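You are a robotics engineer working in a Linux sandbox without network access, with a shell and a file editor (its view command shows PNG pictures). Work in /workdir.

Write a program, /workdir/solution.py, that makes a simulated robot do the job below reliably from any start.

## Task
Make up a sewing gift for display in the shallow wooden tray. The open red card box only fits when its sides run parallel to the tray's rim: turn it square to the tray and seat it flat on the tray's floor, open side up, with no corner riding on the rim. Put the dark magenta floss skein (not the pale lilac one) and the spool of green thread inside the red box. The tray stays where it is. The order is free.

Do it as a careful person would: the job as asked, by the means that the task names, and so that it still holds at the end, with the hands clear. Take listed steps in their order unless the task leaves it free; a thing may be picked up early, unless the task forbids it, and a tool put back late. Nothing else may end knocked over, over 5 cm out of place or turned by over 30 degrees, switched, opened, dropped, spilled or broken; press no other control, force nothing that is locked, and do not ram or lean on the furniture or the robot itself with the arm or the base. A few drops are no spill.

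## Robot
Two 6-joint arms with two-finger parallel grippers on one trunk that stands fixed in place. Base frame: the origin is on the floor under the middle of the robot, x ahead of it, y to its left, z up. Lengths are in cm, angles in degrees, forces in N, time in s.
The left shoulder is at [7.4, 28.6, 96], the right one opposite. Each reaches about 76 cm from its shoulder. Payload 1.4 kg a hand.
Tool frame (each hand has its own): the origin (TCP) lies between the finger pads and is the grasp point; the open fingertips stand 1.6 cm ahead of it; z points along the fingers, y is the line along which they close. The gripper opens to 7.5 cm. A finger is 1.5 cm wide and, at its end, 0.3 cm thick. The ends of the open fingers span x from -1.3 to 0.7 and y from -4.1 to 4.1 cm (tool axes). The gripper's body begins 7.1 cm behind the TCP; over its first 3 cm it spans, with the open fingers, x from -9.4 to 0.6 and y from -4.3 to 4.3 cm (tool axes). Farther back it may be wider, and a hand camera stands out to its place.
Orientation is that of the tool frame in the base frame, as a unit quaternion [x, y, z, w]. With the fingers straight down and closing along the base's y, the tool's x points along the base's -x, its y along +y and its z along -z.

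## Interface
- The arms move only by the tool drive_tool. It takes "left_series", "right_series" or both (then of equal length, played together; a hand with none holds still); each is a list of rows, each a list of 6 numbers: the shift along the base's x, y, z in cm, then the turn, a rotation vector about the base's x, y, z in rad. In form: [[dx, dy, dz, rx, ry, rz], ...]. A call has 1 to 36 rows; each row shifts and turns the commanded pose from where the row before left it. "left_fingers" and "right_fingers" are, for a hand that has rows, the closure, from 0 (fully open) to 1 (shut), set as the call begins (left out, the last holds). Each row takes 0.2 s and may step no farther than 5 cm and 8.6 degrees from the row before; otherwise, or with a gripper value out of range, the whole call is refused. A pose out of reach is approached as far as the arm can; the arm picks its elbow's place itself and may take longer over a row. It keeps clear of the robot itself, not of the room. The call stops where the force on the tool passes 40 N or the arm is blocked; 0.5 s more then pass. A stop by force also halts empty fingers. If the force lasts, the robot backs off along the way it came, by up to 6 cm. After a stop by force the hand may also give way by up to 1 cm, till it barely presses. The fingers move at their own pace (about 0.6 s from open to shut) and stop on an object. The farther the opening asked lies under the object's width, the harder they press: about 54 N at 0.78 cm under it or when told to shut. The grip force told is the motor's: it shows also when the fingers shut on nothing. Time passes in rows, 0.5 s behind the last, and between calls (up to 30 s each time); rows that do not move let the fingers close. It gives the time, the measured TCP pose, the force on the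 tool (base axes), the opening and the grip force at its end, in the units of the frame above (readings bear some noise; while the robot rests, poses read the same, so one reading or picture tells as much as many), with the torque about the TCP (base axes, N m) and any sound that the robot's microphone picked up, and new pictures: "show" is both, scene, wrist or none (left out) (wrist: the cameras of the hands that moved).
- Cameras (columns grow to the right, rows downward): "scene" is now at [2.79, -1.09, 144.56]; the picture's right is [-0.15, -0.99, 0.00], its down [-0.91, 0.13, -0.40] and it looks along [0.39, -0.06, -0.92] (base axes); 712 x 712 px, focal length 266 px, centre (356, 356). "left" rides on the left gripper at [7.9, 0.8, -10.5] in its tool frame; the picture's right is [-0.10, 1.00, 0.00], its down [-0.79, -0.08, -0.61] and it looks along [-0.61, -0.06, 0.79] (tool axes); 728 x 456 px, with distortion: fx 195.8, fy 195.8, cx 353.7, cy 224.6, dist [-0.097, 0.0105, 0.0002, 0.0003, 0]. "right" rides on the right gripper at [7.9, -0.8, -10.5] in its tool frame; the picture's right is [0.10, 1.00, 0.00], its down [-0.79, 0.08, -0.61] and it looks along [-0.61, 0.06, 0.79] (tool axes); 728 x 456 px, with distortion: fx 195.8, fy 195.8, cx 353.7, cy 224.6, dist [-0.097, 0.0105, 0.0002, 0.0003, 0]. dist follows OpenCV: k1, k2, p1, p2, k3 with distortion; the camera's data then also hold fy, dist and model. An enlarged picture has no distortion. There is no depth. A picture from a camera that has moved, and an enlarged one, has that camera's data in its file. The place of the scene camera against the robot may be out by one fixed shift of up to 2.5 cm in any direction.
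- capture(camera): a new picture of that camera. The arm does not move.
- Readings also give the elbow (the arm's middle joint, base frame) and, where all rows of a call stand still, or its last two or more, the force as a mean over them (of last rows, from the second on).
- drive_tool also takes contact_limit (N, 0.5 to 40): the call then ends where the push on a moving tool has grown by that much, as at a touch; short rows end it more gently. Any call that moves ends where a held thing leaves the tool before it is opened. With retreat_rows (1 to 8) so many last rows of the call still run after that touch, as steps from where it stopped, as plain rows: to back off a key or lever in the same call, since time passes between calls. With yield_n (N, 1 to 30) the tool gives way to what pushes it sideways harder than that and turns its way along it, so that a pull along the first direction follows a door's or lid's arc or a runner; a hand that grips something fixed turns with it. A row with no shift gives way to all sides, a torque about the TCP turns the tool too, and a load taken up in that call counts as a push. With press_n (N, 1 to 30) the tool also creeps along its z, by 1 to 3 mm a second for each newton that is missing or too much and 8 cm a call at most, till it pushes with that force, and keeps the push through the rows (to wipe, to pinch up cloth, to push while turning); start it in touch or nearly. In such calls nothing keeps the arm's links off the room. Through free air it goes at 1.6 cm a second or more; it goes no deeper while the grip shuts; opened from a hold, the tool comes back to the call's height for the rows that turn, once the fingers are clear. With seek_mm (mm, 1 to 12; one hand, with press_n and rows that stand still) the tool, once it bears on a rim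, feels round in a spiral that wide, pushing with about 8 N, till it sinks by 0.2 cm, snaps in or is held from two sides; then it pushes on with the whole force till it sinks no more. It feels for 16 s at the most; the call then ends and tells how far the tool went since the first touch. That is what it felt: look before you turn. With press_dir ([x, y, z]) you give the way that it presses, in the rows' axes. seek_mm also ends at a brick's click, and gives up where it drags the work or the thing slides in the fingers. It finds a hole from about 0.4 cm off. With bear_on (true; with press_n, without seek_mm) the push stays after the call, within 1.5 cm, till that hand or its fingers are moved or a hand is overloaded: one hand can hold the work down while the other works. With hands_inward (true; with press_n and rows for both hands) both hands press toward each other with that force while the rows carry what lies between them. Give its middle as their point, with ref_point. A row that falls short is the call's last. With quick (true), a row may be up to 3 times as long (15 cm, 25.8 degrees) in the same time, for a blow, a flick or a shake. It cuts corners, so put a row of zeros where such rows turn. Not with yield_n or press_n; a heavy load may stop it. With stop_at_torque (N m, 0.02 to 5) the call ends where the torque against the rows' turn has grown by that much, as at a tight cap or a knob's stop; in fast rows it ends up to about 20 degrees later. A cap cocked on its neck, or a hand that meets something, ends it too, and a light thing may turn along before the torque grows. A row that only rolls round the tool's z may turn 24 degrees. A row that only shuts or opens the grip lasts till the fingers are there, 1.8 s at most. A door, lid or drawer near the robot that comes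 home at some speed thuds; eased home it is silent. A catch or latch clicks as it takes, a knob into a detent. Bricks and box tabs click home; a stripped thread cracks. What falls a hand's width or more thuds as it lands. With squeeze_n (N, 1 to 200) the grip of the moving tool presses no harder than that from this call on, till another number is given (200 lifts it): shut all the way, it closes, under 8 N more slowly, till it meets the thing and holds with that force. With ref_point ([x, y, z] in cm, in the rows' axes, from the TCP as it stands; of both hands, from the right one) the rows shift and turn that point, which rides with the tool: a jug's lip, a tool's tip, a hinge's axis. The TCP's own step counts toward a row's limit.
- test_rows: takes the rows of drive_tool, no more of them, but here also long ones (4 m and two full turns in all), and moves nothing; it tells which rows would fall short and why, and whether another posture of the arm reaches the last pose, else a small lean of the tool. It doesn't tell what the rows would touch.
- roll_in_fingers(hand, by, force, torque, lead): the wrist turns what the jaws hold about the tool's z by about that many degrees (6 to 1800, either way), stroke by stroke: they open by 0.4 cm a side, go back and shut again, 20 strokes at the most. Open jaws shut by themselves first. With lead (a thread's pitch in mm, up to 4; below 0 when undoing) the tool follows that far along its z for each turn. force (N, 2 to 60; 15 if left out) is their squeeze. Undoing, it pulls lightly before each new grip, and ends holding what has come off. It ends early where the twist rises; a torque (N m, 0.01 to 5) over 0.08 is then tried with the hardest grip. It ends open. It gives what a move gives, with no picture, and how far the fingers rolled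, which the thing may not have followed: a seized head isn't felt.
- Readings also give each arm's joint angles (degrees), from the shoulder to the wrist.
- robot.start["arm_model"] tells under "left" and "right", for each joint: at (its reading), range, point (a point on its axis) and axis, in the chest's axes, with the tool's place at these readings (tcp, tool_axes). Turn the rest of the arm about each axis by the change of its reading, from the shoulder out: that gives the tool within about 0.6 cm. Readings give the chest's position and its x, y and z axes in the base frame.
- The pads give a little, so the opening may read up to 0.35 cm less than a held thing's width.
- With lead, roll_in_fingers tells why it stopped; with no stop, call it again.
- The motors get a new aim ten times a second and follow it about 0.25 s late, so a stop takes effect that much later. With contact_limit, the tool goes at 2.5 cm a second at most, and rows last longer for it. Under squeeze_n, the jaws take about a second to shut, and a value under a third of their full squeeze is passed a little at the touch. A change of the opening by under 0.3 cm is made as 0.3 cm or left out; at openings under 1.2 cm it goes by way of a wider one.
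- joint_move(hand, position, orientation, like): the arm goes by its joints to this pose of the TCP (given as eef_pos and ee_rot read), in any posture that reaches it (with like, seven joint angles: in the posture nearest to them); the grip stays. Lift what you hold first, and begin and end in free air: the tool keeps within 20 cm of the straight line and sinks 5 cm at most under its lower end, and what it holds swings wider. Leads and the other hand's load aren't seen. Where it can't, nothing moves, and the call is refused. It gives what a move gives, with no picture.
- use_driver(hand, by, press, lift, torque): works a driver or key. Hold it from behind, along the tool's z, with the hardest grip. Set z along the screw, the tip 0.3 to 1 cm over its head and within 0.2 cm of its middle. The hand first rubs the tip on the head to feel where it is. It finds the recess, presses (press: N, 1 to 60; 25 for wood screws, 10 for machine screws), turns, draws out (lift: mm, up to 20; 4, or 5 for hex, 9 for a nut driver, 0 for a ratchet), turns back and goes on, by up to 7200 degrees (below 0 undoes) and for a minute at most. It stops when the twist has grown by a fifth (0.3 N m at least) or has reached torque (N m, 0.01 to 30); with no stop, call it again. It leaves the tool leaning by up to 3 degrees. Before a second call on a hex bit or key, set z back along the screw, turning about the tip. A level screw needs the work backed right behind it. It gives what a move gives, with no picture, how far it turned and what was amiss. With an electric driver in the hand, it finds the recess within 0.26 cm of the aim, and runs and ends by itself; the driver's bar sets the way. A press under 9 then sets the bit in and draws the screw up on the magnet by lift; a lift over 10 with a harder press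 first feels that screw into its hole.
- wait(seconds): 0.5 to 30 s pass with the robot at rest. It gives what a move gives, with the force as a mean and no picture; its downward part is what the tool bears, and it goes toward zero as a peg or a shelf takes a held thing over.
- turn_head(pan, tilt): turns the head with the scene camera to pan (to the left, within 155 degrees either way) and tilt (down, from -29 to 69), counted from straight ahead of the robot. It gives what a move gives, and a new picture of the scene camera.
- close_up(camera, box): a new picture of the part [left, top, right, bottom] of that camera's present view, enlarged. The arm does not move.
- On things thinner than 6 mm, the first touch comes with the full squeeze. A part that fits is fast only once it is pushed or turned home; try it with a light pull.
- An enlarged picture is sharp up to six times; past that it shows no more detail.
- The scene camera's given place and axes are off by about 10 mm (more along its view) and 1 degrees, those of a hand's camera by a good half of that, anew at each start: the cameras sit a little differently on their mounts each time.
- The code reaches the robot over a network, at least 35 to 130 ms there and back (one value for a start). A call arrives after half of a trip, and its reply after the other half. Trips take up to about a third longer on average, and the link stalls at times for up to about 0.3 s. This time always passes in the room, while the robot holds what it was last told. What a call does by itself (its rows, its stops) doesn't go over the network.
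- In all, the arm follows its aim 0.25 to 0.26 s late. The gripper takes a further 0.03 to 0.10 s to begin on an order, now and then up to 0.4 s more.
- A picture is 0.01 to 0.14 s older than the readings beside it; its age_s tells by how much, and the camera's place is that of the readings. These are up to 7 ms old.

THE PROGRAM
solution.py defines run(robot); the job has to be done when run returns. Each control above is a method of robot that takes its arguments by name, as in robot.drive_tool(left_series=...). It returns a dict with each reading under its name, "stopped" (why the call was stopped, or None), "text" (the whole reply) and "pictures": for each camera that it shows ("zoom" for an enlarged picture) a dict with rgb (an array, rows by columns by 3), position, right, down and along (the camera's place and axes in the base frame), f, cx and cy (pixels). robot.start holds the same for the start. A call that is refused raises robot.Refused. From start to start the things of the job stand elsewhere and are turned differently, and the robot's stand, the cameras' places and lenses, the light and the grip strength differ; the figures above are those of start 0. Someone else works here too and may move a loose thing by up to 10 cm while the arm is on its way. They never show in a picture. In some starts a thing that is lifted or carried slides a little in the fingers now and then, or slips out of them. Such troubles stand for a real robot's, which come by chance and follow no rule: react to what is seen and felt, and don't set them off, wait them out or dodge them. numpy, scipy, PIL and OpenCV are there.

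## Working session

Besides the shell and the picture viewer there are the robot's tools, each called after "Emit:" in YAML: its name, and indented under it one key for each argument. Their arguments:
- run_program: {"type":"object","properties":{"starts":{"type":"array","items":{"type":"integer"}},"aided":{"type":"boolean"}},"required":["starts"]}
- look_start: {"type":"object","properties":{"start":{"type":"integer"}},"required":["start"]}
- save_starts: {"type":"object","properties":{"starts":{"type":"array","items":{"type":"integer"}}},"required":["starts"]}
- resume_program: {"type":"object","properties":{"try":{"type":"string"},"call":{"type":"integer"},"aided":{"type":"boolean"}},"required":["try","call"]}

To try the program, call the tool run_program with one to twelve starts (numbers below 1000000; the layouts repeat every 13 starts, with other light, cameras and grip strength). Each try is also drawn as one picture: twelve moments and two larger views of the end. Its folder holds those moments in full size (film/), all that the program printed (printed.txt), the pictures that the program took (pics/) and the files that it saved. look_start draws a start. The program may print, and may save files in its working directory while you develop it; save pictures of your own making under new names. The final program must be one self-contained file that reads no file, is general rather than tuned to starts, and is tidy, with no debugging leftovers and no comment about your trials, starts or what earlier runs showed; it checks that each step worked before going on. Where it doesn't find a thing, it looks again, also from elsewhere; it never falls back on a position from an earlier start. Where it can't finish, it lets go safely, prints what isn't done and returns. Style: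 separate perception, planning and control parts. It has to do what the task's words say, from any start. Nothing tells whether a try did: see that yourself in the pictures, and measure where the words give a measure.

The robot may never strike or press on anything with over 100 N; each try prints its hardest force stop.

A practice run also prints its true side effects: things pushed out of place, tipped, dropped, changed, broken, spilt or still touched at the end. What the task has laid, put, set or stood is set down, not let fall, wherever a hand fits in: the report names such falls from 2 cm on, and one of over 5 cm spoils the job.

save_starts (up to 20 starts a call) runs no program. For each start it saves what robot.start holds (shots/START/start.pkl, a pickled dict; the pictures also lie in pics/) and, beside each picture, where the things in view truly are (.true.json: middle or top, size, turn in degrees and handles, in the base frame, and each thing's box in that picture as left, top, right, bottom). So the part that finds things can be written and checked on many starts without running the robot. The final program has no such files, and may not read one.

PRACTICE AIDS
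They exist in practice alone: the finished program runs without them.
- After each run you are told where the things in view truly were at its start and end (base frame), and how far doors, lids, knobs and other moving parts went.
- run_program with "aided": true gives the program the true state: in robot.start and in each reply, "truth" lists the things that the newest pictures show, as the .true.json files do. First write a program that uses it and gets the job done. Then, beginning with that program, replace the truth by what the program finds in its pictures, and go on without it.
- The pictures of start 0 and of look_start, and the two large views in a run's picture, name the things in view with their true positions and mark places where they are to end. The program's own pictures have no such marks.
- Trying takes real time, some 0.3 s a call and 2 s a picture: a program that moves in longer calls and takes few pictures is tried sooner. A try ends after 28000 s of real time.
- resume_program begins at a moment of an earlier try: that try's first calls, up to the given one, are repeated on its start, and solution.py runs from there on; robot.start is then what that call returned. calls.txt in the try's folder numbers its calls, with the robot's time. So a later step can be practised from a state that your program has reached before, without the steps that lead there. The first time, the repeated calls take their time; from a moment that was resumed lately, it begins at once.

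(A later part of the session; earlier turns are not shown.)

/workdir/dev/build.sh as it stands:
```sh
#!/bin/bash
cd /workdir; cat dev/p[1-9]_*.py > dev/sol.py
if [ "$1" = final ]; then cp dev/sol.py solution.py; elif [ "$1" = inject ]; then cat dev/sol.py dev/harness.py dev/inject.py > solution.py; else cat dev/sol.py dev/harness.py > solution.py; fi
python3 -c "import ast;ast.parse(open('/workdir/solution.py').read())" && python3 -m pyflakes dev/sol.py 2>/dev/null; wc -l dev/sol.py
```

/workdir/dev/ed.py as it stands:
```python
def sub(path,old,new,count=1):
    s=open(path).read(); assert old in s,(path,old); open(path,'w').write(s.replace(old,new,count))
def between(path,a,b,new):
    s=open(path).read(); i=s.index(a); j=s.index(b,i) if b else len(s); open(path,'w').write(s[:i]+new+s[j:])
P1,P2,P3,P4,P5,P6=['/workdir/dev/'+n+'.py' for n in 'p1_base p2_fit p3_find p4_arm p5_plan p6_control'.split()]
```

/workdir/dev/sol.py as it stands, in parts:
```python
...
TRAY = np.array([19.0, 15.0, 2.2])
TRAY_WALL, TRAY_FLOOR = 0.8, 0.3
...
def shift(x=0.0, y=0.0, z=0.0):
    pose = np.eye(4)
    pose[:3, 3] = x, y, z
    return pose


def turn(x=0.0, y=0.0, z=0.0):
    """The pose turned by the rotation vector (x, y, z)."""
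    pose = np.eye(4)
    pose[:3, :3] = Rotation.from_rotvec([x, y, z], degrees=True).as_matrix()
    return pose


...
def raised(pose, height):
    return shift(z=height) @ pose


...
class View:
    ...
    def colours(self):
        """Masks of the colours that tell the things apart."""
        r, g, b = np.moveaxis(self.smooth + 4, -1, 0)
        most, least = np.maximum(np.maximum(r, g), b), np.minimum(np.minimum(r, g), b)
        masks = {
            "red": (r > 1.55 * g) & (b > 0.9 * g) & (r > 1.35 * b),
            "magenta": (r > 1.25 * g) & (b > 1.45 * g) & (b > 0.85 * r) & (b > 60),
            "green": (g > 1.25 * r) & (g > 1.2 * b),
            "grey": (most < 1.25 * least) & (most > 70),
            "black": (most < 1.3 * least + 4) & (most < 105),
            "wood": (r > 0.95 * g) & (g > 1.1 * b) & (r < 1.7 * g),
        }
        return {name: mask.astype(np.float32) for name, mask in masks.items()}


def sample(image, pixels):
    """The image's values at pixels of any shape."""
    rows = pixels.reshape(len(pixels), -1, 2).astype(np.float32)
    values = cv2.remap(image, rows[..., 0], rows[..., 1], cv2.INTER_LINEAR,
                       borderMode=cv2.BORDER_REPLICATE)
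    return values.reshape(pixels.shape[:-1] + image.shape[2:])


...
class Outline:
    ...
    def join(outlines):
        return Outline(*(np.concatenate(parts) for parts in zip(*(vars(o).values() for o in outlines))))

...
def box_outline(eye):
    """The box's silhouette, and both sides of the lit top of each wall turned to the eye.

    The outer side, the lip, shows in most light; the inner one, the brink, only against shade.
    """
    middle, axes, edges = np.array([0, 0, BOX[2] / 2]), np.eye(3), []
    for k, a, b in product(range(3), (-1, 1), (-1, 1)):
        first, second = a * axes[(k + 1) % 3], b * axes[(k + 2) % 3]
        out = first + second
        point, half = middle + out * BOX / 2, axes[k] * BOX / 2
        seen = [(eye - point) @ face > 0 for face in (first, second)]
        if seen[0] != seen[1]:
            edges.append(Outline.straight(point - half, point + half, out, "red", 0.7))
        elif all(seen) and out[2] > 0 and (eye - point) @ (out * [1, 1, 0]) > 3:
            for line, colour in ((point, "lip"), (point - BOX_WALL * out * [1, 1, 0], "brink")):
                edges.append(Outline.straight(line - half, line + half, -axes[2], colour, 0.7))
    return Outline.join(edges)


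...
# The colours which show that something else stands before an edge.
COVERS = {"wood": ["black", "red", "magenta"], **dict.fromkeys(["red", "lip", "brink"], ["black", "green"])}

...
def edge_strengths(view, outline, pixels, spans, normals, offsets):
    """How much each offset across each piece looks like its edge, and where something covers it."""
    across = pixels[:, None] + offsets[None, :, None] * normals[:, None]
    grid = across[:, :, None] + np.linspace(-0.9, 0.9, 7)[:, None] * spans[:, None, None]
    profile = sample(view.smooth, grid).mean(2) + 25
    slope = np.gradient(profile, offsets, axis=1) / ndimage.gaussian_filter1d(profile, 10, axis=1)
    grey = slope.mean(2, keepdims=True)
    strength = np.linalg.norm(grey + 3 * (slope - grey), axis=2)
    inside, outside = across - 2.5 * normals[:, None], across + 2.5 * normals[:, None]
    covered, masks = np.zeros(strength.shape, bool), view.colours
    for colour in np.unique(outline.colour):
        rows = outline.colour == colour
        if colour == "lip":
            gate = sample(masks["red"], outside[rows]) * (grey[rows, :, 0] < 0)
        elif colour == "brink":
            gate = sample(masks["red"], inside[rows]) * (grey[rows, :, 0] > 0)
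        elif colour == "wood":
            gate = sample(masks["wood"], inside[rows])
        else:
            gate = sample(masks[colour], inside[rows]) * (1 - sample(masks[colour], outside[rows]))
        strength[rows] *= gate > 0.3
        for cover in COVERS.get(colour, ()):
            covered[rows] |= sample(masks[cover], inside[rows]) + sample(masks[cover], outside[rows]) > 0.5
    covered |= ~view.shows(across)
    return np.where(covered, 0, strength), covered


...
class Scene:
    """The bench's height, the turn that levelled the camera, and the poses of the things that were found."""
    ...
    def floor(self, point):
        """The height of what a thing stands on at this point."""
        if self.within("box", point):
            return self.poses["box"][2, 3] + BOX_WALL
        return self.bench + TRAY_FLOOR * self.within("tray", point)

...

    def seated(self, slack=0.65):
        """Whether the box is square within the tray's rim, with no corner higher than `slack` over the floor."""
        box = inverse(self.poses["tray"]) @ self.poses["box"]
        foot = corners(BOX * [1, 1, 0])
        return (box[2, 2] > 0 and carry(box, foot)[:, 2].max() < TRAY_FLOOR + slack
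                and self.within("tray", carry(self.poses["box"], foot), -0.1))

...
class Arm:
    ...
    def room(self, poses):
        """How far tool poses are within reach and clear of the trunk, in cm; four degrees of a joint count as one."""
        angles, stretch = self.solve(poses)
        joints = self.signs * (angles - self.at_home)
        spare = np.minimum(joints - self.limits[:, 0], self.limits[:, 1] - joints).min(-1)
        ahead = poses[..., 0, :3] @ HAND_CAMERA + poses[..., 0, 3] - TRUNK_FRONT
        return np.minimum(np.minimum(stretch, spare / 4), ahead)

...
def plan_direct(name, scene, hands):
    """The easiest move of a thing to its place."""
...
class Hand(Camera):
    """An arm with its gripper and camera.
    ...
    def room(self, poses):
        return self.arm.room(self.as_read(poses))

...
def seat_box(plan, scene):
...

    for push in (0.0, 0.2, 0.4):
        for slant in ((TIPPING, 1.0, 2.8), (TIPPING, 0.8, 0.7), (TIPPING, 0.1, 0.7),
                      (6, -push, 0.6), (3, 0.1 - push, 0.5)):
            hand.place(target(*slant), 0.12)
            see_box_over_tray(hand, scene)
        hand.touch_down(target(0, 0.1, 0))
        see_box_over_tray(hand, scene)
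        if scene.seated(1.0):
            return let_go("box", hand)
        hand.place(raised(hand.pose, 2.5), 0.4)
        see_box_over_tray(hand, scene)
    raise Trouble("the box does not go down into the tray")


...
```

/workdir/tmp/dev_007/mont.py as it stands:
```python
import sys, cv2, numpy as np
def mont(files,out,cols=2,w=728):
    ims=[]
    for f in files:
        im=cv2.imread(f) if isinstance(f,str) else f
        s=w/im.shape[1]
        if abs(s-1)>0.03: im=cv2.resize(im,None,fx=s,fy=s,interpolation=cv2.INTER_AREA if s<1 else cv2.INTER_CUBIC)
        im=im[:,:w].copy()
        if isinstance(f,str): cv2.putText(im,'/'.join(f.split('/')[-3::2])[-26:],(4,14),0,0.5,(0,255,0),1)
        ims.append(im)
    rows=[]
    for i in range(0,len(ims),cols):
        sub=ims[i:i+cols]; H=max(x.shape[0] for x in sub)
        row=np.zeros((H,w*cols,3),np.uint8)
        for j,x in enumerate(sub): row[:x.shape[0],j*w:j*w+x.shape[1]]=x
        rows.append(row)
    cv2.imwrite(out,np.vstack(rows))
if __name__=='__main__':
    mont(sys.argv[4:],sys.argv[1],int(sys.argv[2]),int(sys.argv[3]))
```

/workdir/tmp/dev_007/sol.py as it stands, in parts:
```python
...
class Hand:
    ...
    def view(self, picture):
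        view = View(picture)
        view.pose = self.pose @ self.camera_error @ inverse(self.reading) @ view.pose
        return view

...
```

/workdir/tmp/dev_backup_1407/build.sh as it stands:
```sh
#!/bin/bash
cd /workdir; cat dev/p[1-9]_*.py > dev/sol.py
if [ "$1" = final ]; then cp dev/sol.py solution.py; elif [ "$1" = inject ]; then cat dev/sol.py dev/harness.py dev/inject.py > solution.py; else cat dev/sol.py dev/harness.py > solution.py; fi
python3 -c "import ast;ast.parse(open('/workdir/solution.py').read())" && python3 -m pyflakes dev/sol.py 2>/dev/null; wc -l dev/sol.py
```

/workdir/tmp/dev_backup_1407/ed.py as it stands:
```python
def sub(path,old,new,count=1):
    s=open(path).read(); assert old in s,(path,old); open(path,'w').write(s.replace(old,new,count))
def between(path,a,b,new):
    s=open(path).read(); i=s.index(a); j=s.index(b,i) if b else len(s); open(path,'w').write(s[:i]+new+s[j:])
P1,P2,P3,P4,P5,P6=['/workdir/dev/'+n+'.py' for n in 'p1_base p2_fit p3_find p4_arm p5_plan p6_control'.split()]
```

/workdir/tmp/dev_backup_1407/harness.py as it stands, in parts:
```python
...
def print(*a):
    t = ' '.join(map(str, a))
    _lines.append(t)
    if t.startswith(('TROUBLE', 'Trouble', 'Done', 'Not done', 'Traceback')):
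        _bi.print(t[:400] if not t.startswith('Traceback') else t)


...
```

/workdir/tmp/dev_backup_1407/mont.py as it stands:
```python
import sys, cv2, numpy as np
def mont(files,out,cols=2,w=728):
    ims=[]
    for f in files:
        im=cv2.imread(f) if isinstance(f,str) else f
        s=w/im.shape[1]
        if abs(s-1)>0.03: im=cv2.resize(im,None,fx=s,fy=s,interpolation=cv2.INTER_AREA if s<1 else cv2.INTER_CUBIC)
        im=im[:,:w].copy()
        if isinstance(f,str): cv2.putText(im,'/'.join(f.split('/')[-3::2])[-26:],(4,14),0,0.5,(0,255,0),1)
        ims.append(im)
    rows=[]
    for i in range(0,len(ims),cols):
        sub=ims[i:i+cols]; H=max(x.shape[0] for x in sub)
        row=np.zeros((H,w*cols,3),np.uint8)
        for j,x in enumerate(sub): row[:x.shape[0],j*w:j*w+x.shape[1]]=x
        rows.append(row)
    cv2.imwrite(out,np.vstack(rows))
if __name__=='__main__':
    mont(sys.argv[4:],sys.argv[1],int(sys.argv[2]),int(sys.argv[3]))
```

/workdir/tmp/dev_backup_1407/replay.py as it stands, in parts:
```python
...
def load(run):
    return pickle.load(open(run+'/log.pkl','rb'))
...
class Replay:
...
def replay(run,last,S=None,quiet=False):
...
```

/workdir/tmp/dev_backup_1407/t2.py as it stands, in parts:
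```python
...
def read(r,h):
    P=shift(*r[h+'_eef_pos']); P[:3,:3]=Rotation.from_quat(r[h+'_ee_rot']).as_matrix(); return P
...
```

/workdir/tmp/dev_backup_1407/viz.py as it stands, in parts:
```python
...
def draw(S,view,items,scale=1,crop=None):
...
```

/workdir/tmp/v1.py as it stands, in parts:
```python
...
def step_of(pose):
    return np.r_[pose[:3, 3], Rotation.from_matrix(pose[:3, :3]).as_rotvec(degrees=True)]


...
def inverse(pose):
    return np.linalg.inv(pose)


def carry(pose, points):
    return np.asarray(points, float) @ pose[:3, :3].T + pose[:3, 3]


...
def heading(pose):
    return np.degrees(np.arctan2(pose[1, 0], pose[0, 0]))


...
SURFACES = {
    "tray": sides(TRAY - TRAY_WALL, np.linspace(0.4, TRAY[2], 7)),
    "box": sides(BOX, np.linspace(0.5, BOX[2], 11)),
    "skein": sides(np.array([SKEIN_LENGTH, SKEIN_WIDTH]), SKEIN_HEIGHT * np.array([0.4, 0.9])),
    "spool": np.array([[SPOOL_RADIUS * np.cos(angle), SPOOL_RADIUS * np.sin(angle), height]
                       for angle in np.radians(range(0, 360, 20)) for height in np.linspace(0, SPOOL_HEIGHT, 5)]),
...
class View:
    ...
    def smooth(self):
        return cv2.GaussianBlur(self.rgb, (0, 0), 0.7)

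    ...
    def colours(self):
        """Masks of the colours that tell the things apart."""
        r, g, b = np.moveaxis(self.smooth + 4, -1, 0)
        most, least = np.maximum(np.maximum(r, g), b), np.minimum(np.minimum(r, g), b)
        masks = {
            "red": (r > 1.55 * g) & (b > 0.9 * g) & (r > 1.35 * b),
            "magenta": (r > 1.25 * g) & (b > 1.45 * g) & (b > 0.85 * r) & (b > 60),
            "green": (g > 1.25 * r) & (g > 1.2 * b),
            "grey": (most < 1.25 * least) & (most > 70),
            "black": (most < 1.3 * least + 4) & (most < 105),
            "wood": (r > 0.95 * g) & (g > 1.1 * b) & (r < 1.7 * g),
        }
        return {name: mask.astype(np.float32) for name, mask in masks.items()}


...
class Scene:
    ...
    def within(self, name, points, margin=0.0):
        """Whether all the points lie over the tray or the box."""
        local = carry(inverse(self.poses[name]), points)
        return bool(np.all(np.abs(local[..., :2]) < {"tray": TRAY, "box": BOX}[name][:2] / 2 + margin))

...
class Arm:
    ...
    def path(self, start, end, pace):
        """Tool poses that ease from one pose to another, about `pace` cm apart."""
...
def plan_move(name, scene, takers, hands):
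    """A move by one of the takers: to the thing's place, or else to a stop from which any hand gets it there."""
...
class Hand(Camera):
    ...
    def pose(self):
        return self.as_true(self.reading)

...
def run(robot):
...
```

View /workdir/tmp/a.png

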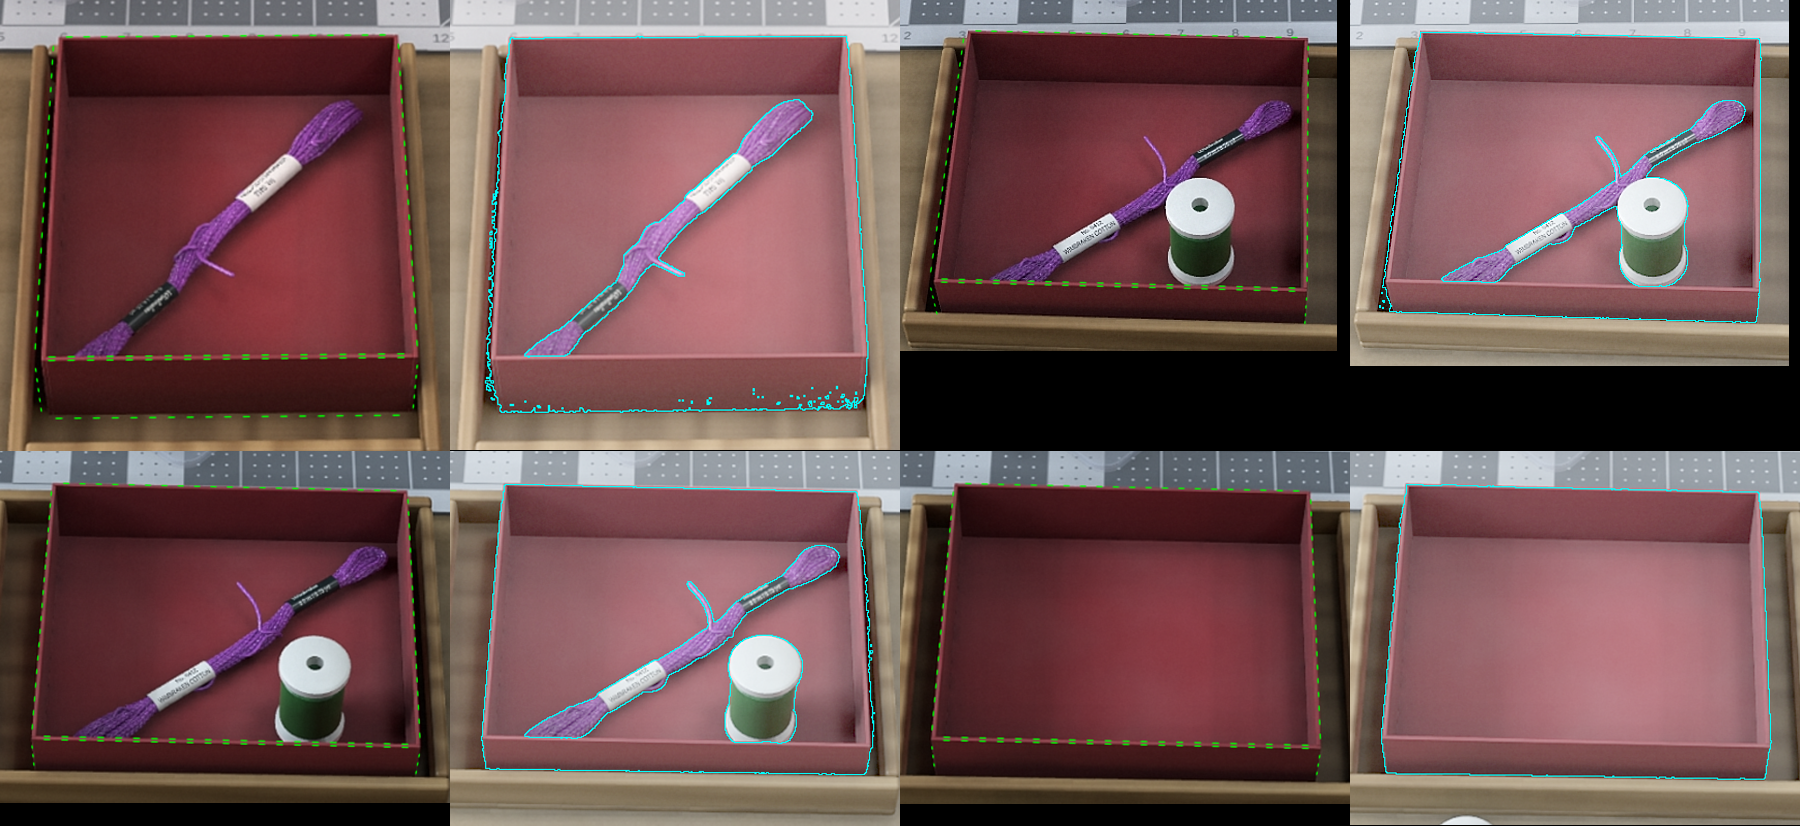

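```bash
cd /workdir; sed 's/"red": (r > 1.55 \* g) & (b > 0.9 \* g) & (r > 1.35 \* b),/"red": (r > 1.55 * g) \& (b > 0.9 * g) \& (r > 1.35 * b) \& (r > 32),/' tmp/v1.py > tmp/v2.py; diff tmp/v1.py tmp/v2.py; time python3 dev/t44.py v2
```

```text
218c218
<             "red": (r > 1.55 * g) & (b > 0.9 * g) & (r > 1.35 * b),
---
>             "red": (r > 1.55 * g) & (b > 0.9 * g) & (r > 1.35 * b) & (r > 32),
missing []
seated n 467 mean [-0.15 -0.    0.21  0.17  0.56] sd [0.05 0.06 0.06 0.1  0.06] yaw 0.3145424888495183 judged not 0
[[ 59.    -0.22   0.     0.46   0.46   0.87   1.    78.1    0.    -0.29]
 [ 57.    -0.16  -0.03   0.4    0.24   0.77   1.    78.1    0.     0.64]
 [ 58.    -0.19   0.01   0.37   0.4    0.77   1.    78.1    0.    -0.3 ]
 [198.    -0.23  -0.01   0.37   0.27   0.74   1.    78.1    0.    -0.37]
 [199.    -0.34  -0.19   0.36   0.25   0.73   1.    78.1    0.    -0.33]
 [197.    -0.21   0.04   0.36   0.26   0.73   1.    78.1    0.     0.12]
 [196.    -0.21   0.03   0.35   0.3    0.73   1.    78.1    0.     0.1 ]
 [200.    -0.33  -0.17   0.34   0.3    0.72   1.    78.1    0.    -0.19]
 [147.    -0.13  -0.02   0.35   0.22   0.72   1.    78.1    0.    -0.04]
 [149.    -0.19  -0.04   0.35   0.21   0.71   1.    78.1    0.     0.14]
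 [106.    -0.16  -0.01   0.34   0.26   0.71   1.    78.1    0.    -0.05]
 [148.    -0.19  -0.04   0.35   0.21   0.71   1.    78.1    0.     0.17]]
[[163.     0.09   0.02   0.03   0.07   2.19   0.    79.9    0.     0.07]
 [250.    -0.04  -0.05   0.1    0.09   2.27   0.    79.9    0.     0.57]
 [258.    -0.01  -0.01   0.12   0.15   2.3    0.    79.9    0.    -0.26]
 [305.    -0.18  -0.02   0.16   0.16   2.34   0.    79.9    0.    -0.03]
 [340.    -0.14   0.01   0.11   0.1    2.28   0.    79.9    0.     0.47]
 [341.    -0.13   0.     0.1    0.09   2.27   0.    79.9    0.     0.47]
 [344.    -0.18  -0.05   0.11   0.05   2.27   0.    79.9    0.    -0.  ]
 [345.    -0.18  -0.05   0.11   0.05   2.27   0.    79.9    0.    -0.03]
 [446.    -0.06  -0.03   0.07  10.58   4.06   0.    79.9   11.     0.47]]
real	7m32.659s
user	13m54.084s
sys	0m23.309s
```

```bash
cd /workdir; cat > dev/t45.py <<'EOF'
# every box fit of logged runs, with the old and the new red mask
import os; os.environ['OMP_NUM_THREADS']='1'
import sys,pickle,glob,re,numpy as np,copy,io,contextlib
sys.path[:0]=['/workdir/dev','/workdir/tmp']
from replay import *
import v1 as S
from multiprocessing import Pool
def go(run):
    out=[]; orig=S.fit_box; R=Replay(load(run),999)
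    def fb(view,guess,doubt,search,tray=None):
        f=orig(view,guess,doubt,search,tray)
        if view.size[0]!=712 or view.pose[2,3]<130:
            v=copy.copy(view); v.colours={**view.colours,'red':view.colours['red']*(view.smooth[...,0]+4>32)}
            g=orig(v,guess,doubt,search,tray); d=S.step_of(S.inverse(f.pose)@g.pose)
            lost=1-v.colours['red'].sum()/max(view.colours['red'].sum(),1)
            out.append((run,R.n,sys._getframe(1).f_code.co_name,f.matched,g.matched,round(f.share,2),round(g.share,2),round(float(lost),3),round(float(np.linalg.norm(d[:3])),2),round(float(np.linalg.norm(d[3:])),1)))
        return f
    S.fit_box=fb
    try:
        with contextlib.redirect_stdout(io.StringIO()): S.run(R)
    except Stop as e: out.append((run,R.n,str(e),0,0,0,0,0,0,0))
    S.fit_box=orig
    return out
if __name__=='__main__':
    res=sum(Pool(2).map(go,sorted(glob.glob('runs/020_*')+glob.glob('runs/025_*')),1),[]); pickle.dump(res,open('tmp/t45.pkl','wb'))
    print(len(res),'lost share max',max(r[7] for r in res),'matched diff',np.percentile([r[4]-r[3] for r in res],[0,1,10,50,90,99,100]))
    for r in res:
        if r[8]>0.12 or r[9]>0.6 or r[3]==0 or r[4]<r[3]-5: print(r)
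EOF
time python3 dev/t45.py
```

```text
662 lost share max 0.134 matched diff [-15.    -4.39  -2.     0.     2.    12.    31.  ]
('runs/020_start100', 99, 'sight_box', 51, 82, 0.4, 0.8, 0.025, 0.4, 4.8)
('runs/020_start103', 66, 'track_box', 67, 70, 0.88, 0.92, 0.016, 0.31, 2.5)
('runs/020_start107', 53, 'track_box', 67, 60, 0.92, 0.8, 0.134, 0.12, 1.2)
('runs/020_start107', 53, 'track_box', 67, 65, 0.97, 0.84, 0.134, 0.44, 5.5)
('runs/020_start107', 113, 'settle_box', 114, 118, 0.9, 0.93, 0.042, 0.42, 0.9)
('runs/020_start110', 36, 'sight_box', 34, 46, 0.36, 0.46, 0.004, 1.7, 0.2)
('runs/020_start110', 97, 'settle_box', 124, 109, 0.97, 0.85, 0.004, 0.2, 0.5)
('runs/020_start111', 115, 'find_box', 145, 139, 0.86, 0.83, 0.003, 0.01, 0.0)
('runs/025_start678903', 176, 'track_box', 82, 76, 0.88, 0.85, 0.034, 0.05, 0.3)
('runs/025_start678903', 181, 'track_box', 88, 82, 0.89, 0.85, 0.02, 0.02, 0.2)
('runs/025_start678903', 202, 'track_box', 87, 78, 0.87, 0.8, 0.031, 0.05, 0.3)
real	5m0.258s
user	8m51.752s
sys	0m13.714s
```

```bash
cd /workdir; PYTHONPATH=dev python3 - <<'EOF'
from ed import *
sub(P1, '''            "wood": (r > 0.95 * g) & (g > 1.1 * b) & (r < 1.7 * g),
''', '''            "wood": (r > 0.95 * g) & (g > 1.1 * b) & (r < 1.7 * g),
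            "lit": most > 32,
''') if '"wood": (r' in open(P1).read() else sub(P2, '''            "wood": (r > 0.95 * g) & (g > 1.1 * b) & (r < 1.7 * g),
''', '''            "wood": (r > 0.95 * g) & (g > 1.1 * b) & (r < 1.7 * g),
            "lit": most > 32,
''')
sub(P2, '''        else:
            gate = sample(masks[colour], inside[rows]) * (1 - sample(masks[colour], outside[rows]))
''', '''        elif colour == "red":  # the deep shadow beside the box is red too
            gate = sample(masks["red"], inside[rows]) * (1 - sample(masks["red"] * masks["lit"], outside[rows]))
        else:
            gate = sample(masks[colour], inside[rows]) * (1 - sample(masks[colour], outside[rows]))
''')
sub(P3, '''    def seated(self, slack=0.65):
        """Whether the box is square within the tray's rim, with no corner higher than `slack` over the floor."""''', '''    def seated(self):
        """Whether the box is square within the tray's rim, with every corner nearer to the floor than to the rim."""''')
sub(P3, '''< TRAY_FLOOR + slack''', '''< (TRAY_FLOOR + TRAY[2]) / 2''')
sub(P6, '''scene.seated(1.0)''', '''scene.seated()''')
EOF
dev/build.sh; cp dev/sol.py tmp/v3.py
sed -i 's/^import v1 as S/import v1 as S, v3 as N/; s/v=copy.copy(view); v.colours={.*$/v=copy.copy(view); v.colours={**view.colours,"lit":(view.smooth.max(2)+4>32).astype(np.float32)}/; s/g=orig(v,guess/g=N.fit_box(v,guess/' dev/t45.py; time python3 dev/t45.py
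```

```text
1699 dev/sol.py
662 lost share max 0.0 matched diff [-6. -2.  0.  0.  2. 12. 16.]
('runs/020_start101', 59, 'track_box', 53, 51, 0.95, 0.76, 0.0, 0.57, 5.0)
('runs/020_start103', 66, 'track_box', 67, 70, 0.88, 0.92, 0.0, 0.31, 2.5)
('runs/020_start106', 75, 'find_box', 155, 149, 0.92, 0.89, 0.0, 0.02, 0.1)
('runs/020_start106', 91, 'sight_box', 60, 70, 0.72, 1.0, 0.0, 0.15, 0.9)
('runs/020_start107', 53, 'track_box', 67, 62, 0.92, 0.82, 0.0, 0.2, 2.6)
('runs/020_start107', 113, 'settle_box', 114, 120, 0.9, 0.94, 0.0, 0.42, 0.9)
('runs/020_start110', 36, 'sight_box', 34, 47, 0.36, 0.47, 0.0, 1.69, 0.2)
real	5m33.965s
user	9m56.823s
sys	0m14.802s
```

```bash
cd /workdir; time python3 dev/t44.py v3
```

```text
missing []
seated n 467 mean [-0.15 -0.    0.21  0.17  0.56] sd [0.05 0.06 0.06 0.09 0.06] yaw 0.3145447123410421 judged not 0
[[ 59.    -0.22   0.     0.46   0.46   0.87   1.    78.1    0.    -0.29]
 [ 57.    -0.16  -0.03   0.4    0.24   0.77   1.    78.1    0.     0.65]
 [ 58.    -0.19   0.01   0.37   0.4    0.77   1.    78.1    0.    -0.3 ]
 [198.    -0.24  -0.01   0.37   0.27   0.74   1.    78.1    0.    -0.37]
 [199.    -0.34  -0.19   0.36   0.25   0.73   1.    78.1    0.    -0.33]
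 [196.    -0.21   0.03   0.35   0.3    0.73   1.    78.1    0.     0.09]
 [197.    -0.2    0.03   0.36   0.26   0.73   1.    78.1    0.     0.08]
 [200.    -0.32  -0.18   0.34   0.3    0.72   1.    78.1    0.    -0.23]
 [147.    -0.13  -0.02   0.35   0.22   0.72   1.    78.1    0.    -0.04]
 [149.    -0.19  -0.04   0.35   0.21   0.71   1.    78.1    0.     0.14]
 [106.    -0.16  -0.01   0.34   0.26   0.71   1.    78.1    0.    -0.05]
 [148.    -0.19  -0.04   0.35   0.21   0.71   1.    78.1    0.     0.17]]
[[163.     0.09   0.02   0.03   0.07   2.19   0.    79.9    0.     0.07]
 [250.    -0.04  -0.05   0.1    0.09   2.27   0.    79.9    0.     0.57]
 [258.    -0.01  -0.01   0.12   0.15   2.3    0.    79.9    0.    -0.26]
 [305.    -0.18  -0.02   0.16   0.16   2.34   0.    79.9    0.    -0.03]
 [340.    -0.14   0.01   0.11   0.1    2.28   0.    79.9    0.     0.46]
 [341.    -0.13   0.     0.1    0.09   2.27   0.    79.9    0.     0.48]
 [344.    -0.18  -0.05   0.11   0.05   2.27   0.    79.9    0.    -0.  ]
 [345.    -0.18  -0.05   0.11   0.05   2.27   0.    79.9    0.    -0.03]
 [446.    -0.06  -0.03   0.07  10.58   4.06   0.    79.9   11.     0.47]]
real	6m39.094s
user	12m32.380s
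sys	0m29.400s
```

```bash
cd /workdir; PYTHONPATH=dev python3 - <<'EOF'
from ed import *
sub(P2, '''        elif colour == "red":  # the deep shadow beside the box is red too
''', '''        elif colour == "crest":  # the deep shadow beside the box is red too
''')
sub(P2, '''point + half, out, "red", 0.7))''', '''point + half, out, "crest" if out[2] > 0 else "red", 0.7))''')
sub(P2, '''["red", "lip", "brink"], ["black", "green"])}''', '''["red", "crest", "lip", "brink"], ["black", "green"])}''')
sub(P2, '''    """The box's silhouette, and both sides of the lit top of each wall turned to the eye.
''', '''    """The box's silhouette, whose upper edges are crests, and both sides of the lit top of each near wall.
''')
EOF
dev/build.sh; cp dev/sol.py tmp/v3.py; awk 'length>120{print FILENAME": "FNR}' dev/sol.py; time python3 dev/t45.py; python3 dev/t44.py v3 "[473,90,59,57,58,198,199,163,250,446]+list(range(0,476,8))"
```

```text
1699 dev/sol.py
662 lost share max 0.0 matched diff [-3.   -1.39  0.    0.    0.    6.   13.  ]
('runs/020_start101', 59, 'track_box', 53, 51, 0.95, 0.76, 0.0, 0.57, 5.0)
('runs/020_start107', 113, 'settle_box', 114, 120, 0.9, 0.94, 0.0, 0.42, 0.9)
('runs/020_start110', 36, 'sight_box', 34, 47, 0.36, 0.47, 0.0, 1.69, 0.2)
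missing []
seated n 66 mean [-0.16 -0.01  0.21  0.2   0.58] sd [0.06 0.09 0.07 0.12 0.08] yaw 0.31091674533623187 judged not 0
[[ 59.    -0.22   0.     0.46   0.46   0.87   1.    78.1    0.    -0.29]
 [ 57.    -0.16  -0.03   0.4    0.24   0.77   1.    78.1    0.     0.65]
 [ 58.    -0.19   0.01   0.37   0.4    0.77   1.    78.1    0.    -0.3 ]
 [198.    -0.24  -0.01   0.37   0.27   0.74   1.    78.1    0.    -0.37]
 [199.    -0.34  -0.19   0.36   0.25   0.73   1.    78.1    0.    -0.33]
 [200.    -0.32  -0.18   0.34   0.3    0.72   1.    78.1    0.    -0.23]
 [376.    -0.18   0.06   0.3    0.29   0.68   1.    78.1    0.    -0.1 ]
 [336.    -0.11  -0.07   0.3    0.26   0.67   1.    78.1    0.    -0.67]
 [472.    -0.21  -0.04   0.29   0.29   0.67   1.    78.1    0.    -0.12]
 [416.    -0.13   0.01   0.3    0.2    0.66   1.    78.1    0.     0.49]
 [280.    -0.23  -0.02   0.29   0.17   0.65   1.    78.1    0.     0.52]
 [384.    -0.2    0.     0.26   0.32   0.64   1.    78.1    0.     0.1 ]]
[[163.     0.09   0.02   0.03   0.07   2.19   0.    79.9    0.     0.07]
 [250.    -0.04  -0.05   0.1    0.09   2.27   0.    79.9    0.     0.57]
 [446.    -0.06  -0.03   0.07  10.58   4.06   0.    79.9   11.     0.47]
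 [344.    -0.18  -0.05   0.11   0.05   2.27   0.    79.9    0.    -0.  ]]
real	5m10.696s
user	9m21.075s
sys	0m13.286s
```

```bash
cd /workdir; cat > tmp/q.py <<'EOF'
import sys; sys.path[:0]=['dev','tmp']
from replay import *
import v1,v3,io,contextlib
res=[]
for M in (v1,v3):
    with contextlib.redirect_stdout(io.StringIO()): S,R,fits=replay('runs/020_start101',59,M)
    F=[f for f in fits if f[0]==59 and f[5][0]=='fit_box']; print([(f[4].matched,round(f[4].share,2),S.step_of(S.inverse(f[3])@f[4].pose)) for f in F])
    res+=[draw(S,f[1],[(f[2],f[4].pose,(0,255,0))],2) for f in F]
mont(res,'tmp/a.png',3,660)
EOF
python3 tmp/q.py
```

```text
[(53, 0.95, array([-0.05,  0.01, -0.04,  0.05,  0.09, -0.27])), (51, 0.91, array([-0.02,  0.  , -0.04, -0.05,  0.05, -0.03])), (53, 0.95, array([-0.05,  0.02, -0.04,  0.05,  0.11, -0.3 ]))]
[(53, 0.95, array([-0.05,  0.01, -0.04,  0.05,  0.09, -0.28])), (51, 0.91, array([-0.02,  0.  , -0.04, -0.05,  0.05, -0.02])), (53, 0.95, array([-0.05,  0.01, -0.04,  0.06,  0.09, -0.27]))]
```

View /workdir/tmp/a.png

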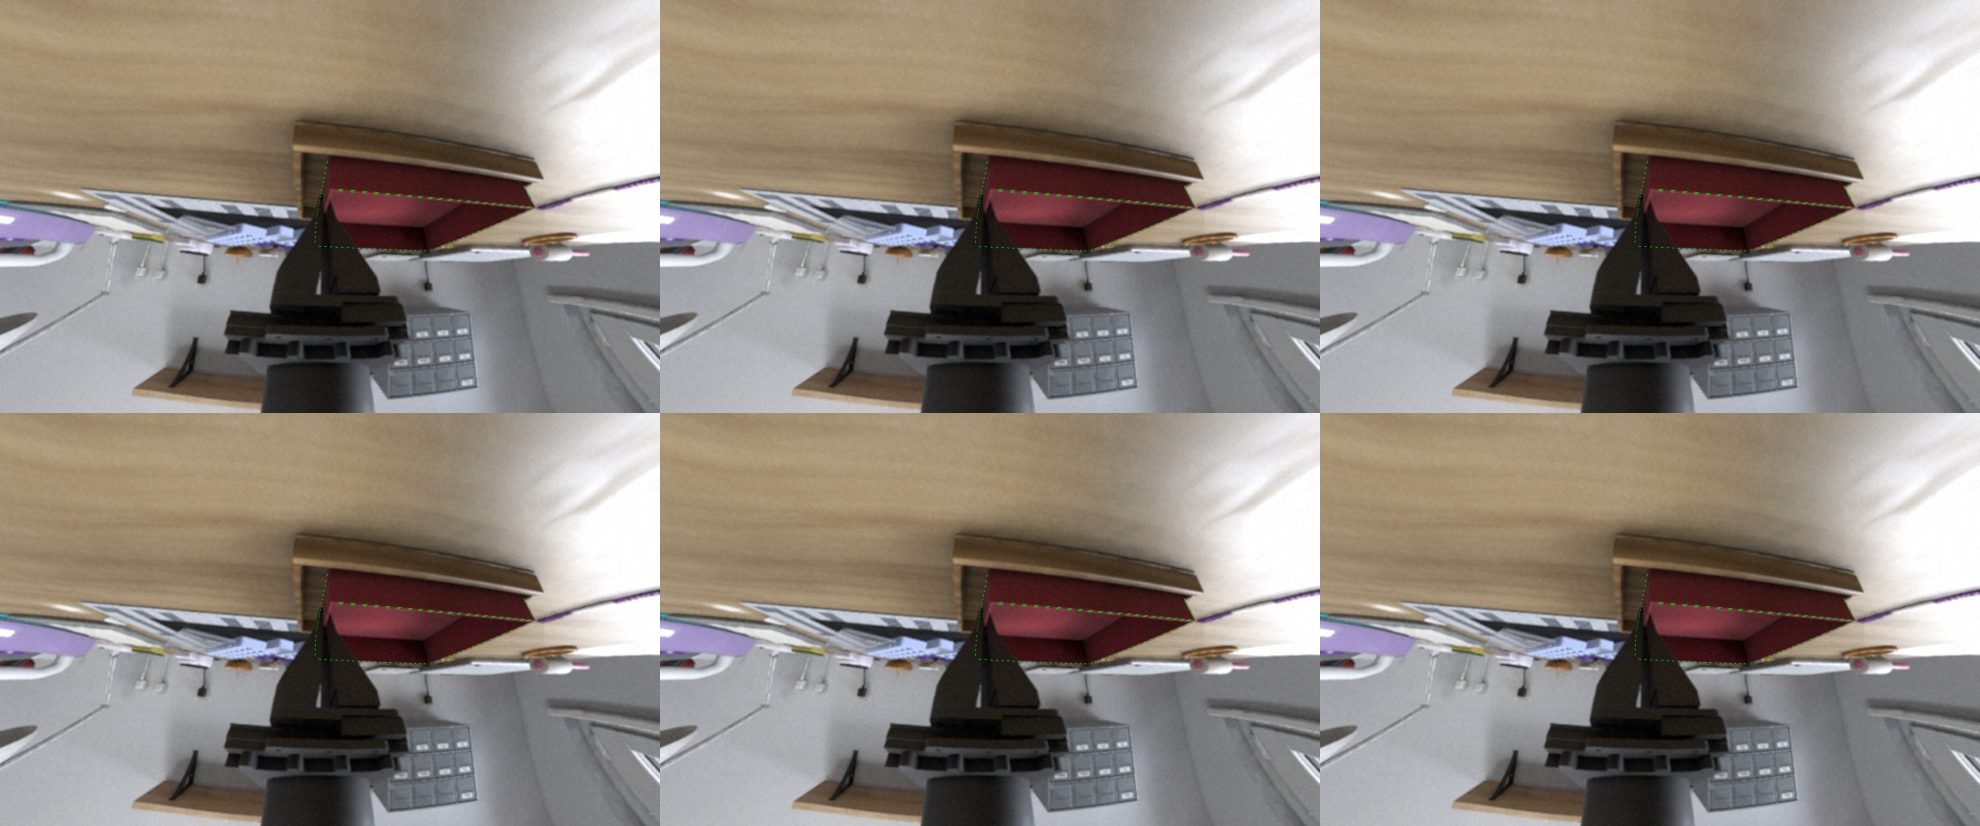

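```bash
cd /workdir; cat > dev/t46.py <<'EOF'
# planning on the true layouts, shifted and with a thing moved
import os; os.environ['OMP_NUM_THREADS']='1'
import sys,pickle,glob,re,numpy as np
sys.path.insert(0,'/workdir/dev')
from replay import *
import sol as S
from scipy.spatial import cKDTree
from multiprocessing import Pool
R=Replay(load('runs/020_start101'),0); hands=[S.Hand(R,s) for s in ('left','right')]
LAY={0:((45.9,-28.7,-78),(53.5,-1,-90),(48.7,22.9,6),(42.7,-16)),1:((44.7,-31.4,37),(44.7,11.1,-110),(45.4,36.4,28),(47.8,-17.9)),
2:((42.1,-22.3,30),(53.5,4,-90),(44.7,36,45),(40.2,5.3)),3:((48.7,-31.4,99),(58.5,-1,-90),(57.9,26.4,-160),(50.7,-16.5)),
4:((47.6,-22.4,40),(55.8,3.6,1),(47.7,29.4,-112),(40.7,6)),5:((47,-30.6,23),(52.8,4.2,-92),(54,36.7,58),(36.3,-17.2)),
6:((50.6,-24.5,-74),(43.4,10.5,-35),(55.5,37.2,-4),(43.3,-5.5)),7:((44.9,-33.3,-31),(53.5,-1,-90),(49.7,28.7,170),(37.4,-7.2)),
8:((45.9,-26.8,-34),(53.5,-1,-90),(49.4,31.6,-32),(42,3.2)),9:((53.5,-33.2,-159),(51.5,3.3,-150),(65.7,29.7,69),(54.7,-14)),
10:((49.3,-22.2,-113),(53.5,4,-90),(46.3,27.4,-136),(36.9,-17.5)),11:((51.4,-33.3,-82),(53.5,4,-90),(46.1,27.9,-173),(41.5,9.2)),
12:((52.4,-26.6,-106),(53.1,-0.9,86),(50.2,28.3,130),(40.5,-16.1))}
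def scene(k,off=(0,0,0)):
    b,t,s,p=LAY[k]; P=lambda x,y,a=0:S.shift(*off)@S.shift(x,y,76)@S.turn(z=a)
    return S.Scene(76+off[2],np.eye(4),{'box':P(*b),'tray':P(*t),'skein':P(s[0],s[1],s[2]-45),'spool':P(*p)})
def shifted(k):
    out=[]
    for off in ((0,0,0),(1,0,0),(2,0,0),(3,0,1),(-2,0,0),(0,2,0),(0,-2,0),(0,0,2),(0,0,-2)):
        p=S.plan_direct('box',scene(k,off),hands); out.append(p.cost)
    sc=scene(k); p=S.plan_direct('box',sc,hands)
    return '%2d %s %s rooms %s %s'%(k,np.round(out,1),p.hand.name,p.hand.room(S.raised(sc.poses['box']@p.grip,0)).round(1),p.hand.room(p.stages@p.grip).round(1))
if __name__=='__main__':
    print('\n'.join(Pool(2).map(shifted,range(13))))
EOF
time python3 dev/t46.py
```

```text
 0 [0.  0.2 0.2 0.4 0.  0.2 0.  0.2 0. ] right rooms 11.5 [7.8 5. ]
 1 [0.1 0.1 0.2 0.5 0.1 0.3 0.1 0.1 0.1] right rooms 7.4 [6.1 5.3]
 2 [0.5 0.7 0.7 1.2 0.5 0.7 0.4 0.7 0.4] right rooms 5.2 [7.2 4.5]
 3 [0.5 1.  1.  1.7 0.3 1.  0.4 1.  0.4] right rooms 11.1 [7.2 4.4]
 4 [2.2 2.4 3.2 4.2 1.6 2.5 1.8 2.3 1.8] right rooms 7.6 [5.9 4.3]
 5 [0.5 0.7 0.7 1.2 0.3 0.7 0.5 0.5 0.5] right rooms 11.1 [7.6 5.1]
 6 [0.3 0.3 0.5 0.5 0.3 0.5 0.1 0.3 0.3] right rooms 12.1 [5.6 5.2]
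 7 [0.2 0.4 0.4 0.7 0.2 0.4 0.2 0.4 0.2] right rooms 8.8 [7.8 5. ]
 8 [0.2 0.4 0.4 0.6 0.2 0.4 0.2 0.4 0.2] right rooms 9.3 [7.8 5. ]
 9 [1.2 3.3 6.5 inf 0.1 3.9 0.1 2.8 0.5] right rooms 12.1 [4.1 4. ]
10 [0.2 0.5 0.5 1.  0.2 0.5 0.2 0.5 0.2] right rooms 10.4 [7.2 4.5]
11 [0.2 0.4 0.5 0.9 0.2 0.4 0.2 0.4 0.2] right rooms 11.7 [7.2 4.5]
12 [0.  0.  0.2 0.2 0.  0.  0.  0.  0. ] right rooms 12.9 [8.3 5.6]
real	0m5.442s
user	0m9.647s
sys	0m0.130s
```

```bash
cd /workdir; cat > dev/t47.py <<'EOF'
from t46 import *
def one(seed):
    g=np.random.default_rng(seed); U=g.uniform; k=seed%13 if len(sys.argv)<3 else int(sys.argv[2])
    while True:
        sc=scene(k,g.normal(0,0.5,3)); P=sc.poses; n=g.choice(['box','box','skein','spool']); a=U(0,6.28); d=U(4,10)
        P[n]=S.shift(d*np.cos(a),d*np.sin(a))@P[n]@S.turn(z=U(-15,15))
        pts={n:S.carry(p,S.SURFACES[n])[:,:2] for n,p in P.items()}
        if all(cKDTree(pts[a]).query(pts[b])[0].min()>1.5 for a in pts for b in pts if a<b) and not sc.within('tray',P['spool'][:3,3]) and not sc.within('box',P['spool'][:3,3]) and P[n][0,3]>34: break
    out=[]; desc='L%d %s '%(k,n)+' '.join('%s(%.0f,%.0f,%.0f)'%(n,p[0,3],p[1,3],S.heading(p)) for n,p in P.items())
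    for n in ('box','skein','spool'):
        try:
            p=S.plan_move(n,sc,hands,hands); P[n]=p.goal; out.append(p.cost)
            if not p.final:
                desc+=' STOP %s %s %s'%(n,p.hand.name,S.step_of(p.goal)[[0,1,5]].round()); p=S.plan_move(n,sc,hands,hands); P[n]=p.goal; out[-1]+=100; assert p.final
        except S.Trouble as e: out.append(np.inf); break
    return seed,out,desc
if __name__=='__main__':
    res=Pool(2).map(one,eval(sys.argv[1]),2)
    bad=[r for r in res if max(r[1])>10]; print(len(res),'layouts; infeasible',sum(np.isinf(max(r[1])) for r in res),'costly',len(bad))
    for r in bad: print(r[0],np.round(r[1],1),r[2])
EOF
cd dev/.. && time PYTHONPATH=dev python3 dev/t47.py "range(260)"
```

```text
Traceback (most recent call last):
  File "/workdir/dev/t47.py", line 1, in <module>
    from t46 import *
  File "/workdir/dev/t46.py", line 5, in <module>
    from replay import *
  File "/workdir/dev/replay.py", line 3, in <module>
    import sys,pickle,cv2,numpy as np,importlib,inspect
ModuleNotFoundError: No module named 'cv2'

real	0m0.150s
user	0m0.130s
sys	0m0.020s
```

```bash
cd /workdir; time python3 dev/t47.py "range(260)"
```

```text
260 layouts; infeasible 0 costly 0
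real	2m37.553s
user	5m9.615s
sys	0m0.695s
```

```bash
cd /workdir; for d in runs/0{09,1?,2?}_*; do s=${d##*start}; [ $((s%13)) = 9 ] && [ -f $d/trace.txt ] && echo $d $(grep -m1 "^scene" $d/trace.txt | cut -c1-45) $(grep -m2 "^plan box" $d/trace.txt | cut -d' ' -f3,4) $(grep -m1 "^errors" $d/trace.txt | cut -c1-60); done; grep -h "^errors" runs/0{09,1?,2?}_*/trace.txt | python3 -c "
import sys,re,numpy as np
A=np.array([[float(x) for x in re.findall(r'-?\d+\.\d*',l)[:6]] for l in sys.stdin]); np.set_printoptions(precision=1,suppress=True); print(len(A)); print(np.percentile(A,[0,1,50,99,100],axis=0))"
```

```text
runs/009_start22 scene 76.65 tray[51.89 2.5 76.65 0. 0. right 1.4 right 1.2 errors right [-0.01 -0.81 0.26] [0.32 1.4 1.33] cam [-0.35
runs/010_start35 scene 75.87 tray[52.3 3.38 75.87 0. 0. right 2.9 right 1.2 errors right [ 1.25 -0.25 -0.71] [-0.38 0.23 -0.15] cam [-0
runs/011_start48 scene 75.08 tray[51.63 3.39 75.08 0. 0. right 1.0 right 2.6 errors right [-0.42 -0.22 -1.5 ] [-0.83 0.72 1.36] cam [ 0
runs/012_start61 scene 75.71 tray[48.76 1.89 75.71 0. 0. right 0.0 right 1.5 errors right [-3.19 -1.34 -0.66] [0.21 0.97 1.62] cam [ 0.64
runs/014_start74 scene 77.41 tray[50.36 2.55 77.41 0. 0. right 0.5 right 0.8 errors right [-0.89 -1.29 0.91] [-1.19 1.61 1.08] cam [-0
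runs/015_start87 scene 76.50 tray[49.98 3.49 76.5 0. 0. right 0.3 right 0.6 errors right [-1.37 -0.26 0.02] [-1.02 2.02 0.68] cam [ 0
runs/016_start87 scene 76.50 tray[49.97 3.49 76.5 0. 0.
runs/017_start87 scene 76.49 tray[49.99 3.5 76.49 0. 0. right 0.3 right 0.6 errors right [-1.37 -0.22 -0.03] [-0.99 2.03 0.7 ] cam [ 0
runs/018_start87 scene 76.49 tray[49.97 3.49 76.49 0. 0. right 0.3 right 0.6 errors right [-1.35 -0.24 -0.04] [-1.04 2.03 0.7 ] cam [ 0
runs/019_start87 scene 76.50 tray[49.97 3.49 76.5 0. 0. right 0.3 right 0.6 errors right [-1.37 -0.23 -0. ] [-0.94 2.01 0.69] cam [ 0
runs/020_start100 scene 74.74 tray[51.05 5.84 74.74 0. 0. right 2.8 right 1.7 errors right [-0.47 2.31 -1.85] [-0.33 0.48 1.18] cam [ 0
runs/022_start48 scene 75.09 tray[51.63 3.39 75.09 0. 0. right 1.0 right 2.5 errors right [-0.42 -0.21 -1.49] [-0.73 0.76 1.37] cam [ 0
runs/022_start87 scene 76.50 tray[49.97 3.49 76.5 0. 0. right 0.3 right 0.6 errors right [-1.35 -0.24 0. ] [-1.07 2.05 0.68] cam [ 0
runs/025_start5001 scene 77.21 tray[54.22 3.48 77.21 0. 0. errors left [3. 0.53 0.23] [ 0.18 1.79 -4.06] cam [-0.02
559
[[-4.1 -3.7 -3.1 -3.4 -4.6 -5.2]
 [-3.1 -2.5 -2.8 -2.5 -4.5 -4.9]
 [-0.1  0.1  0.  -0.5  0.2 -0.1]
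 [ 2.9  2.8  3.2  2.3  3.1  3.7]
 [ 3.5  3.4  3.5  2.6  3.4  4.3]]
```

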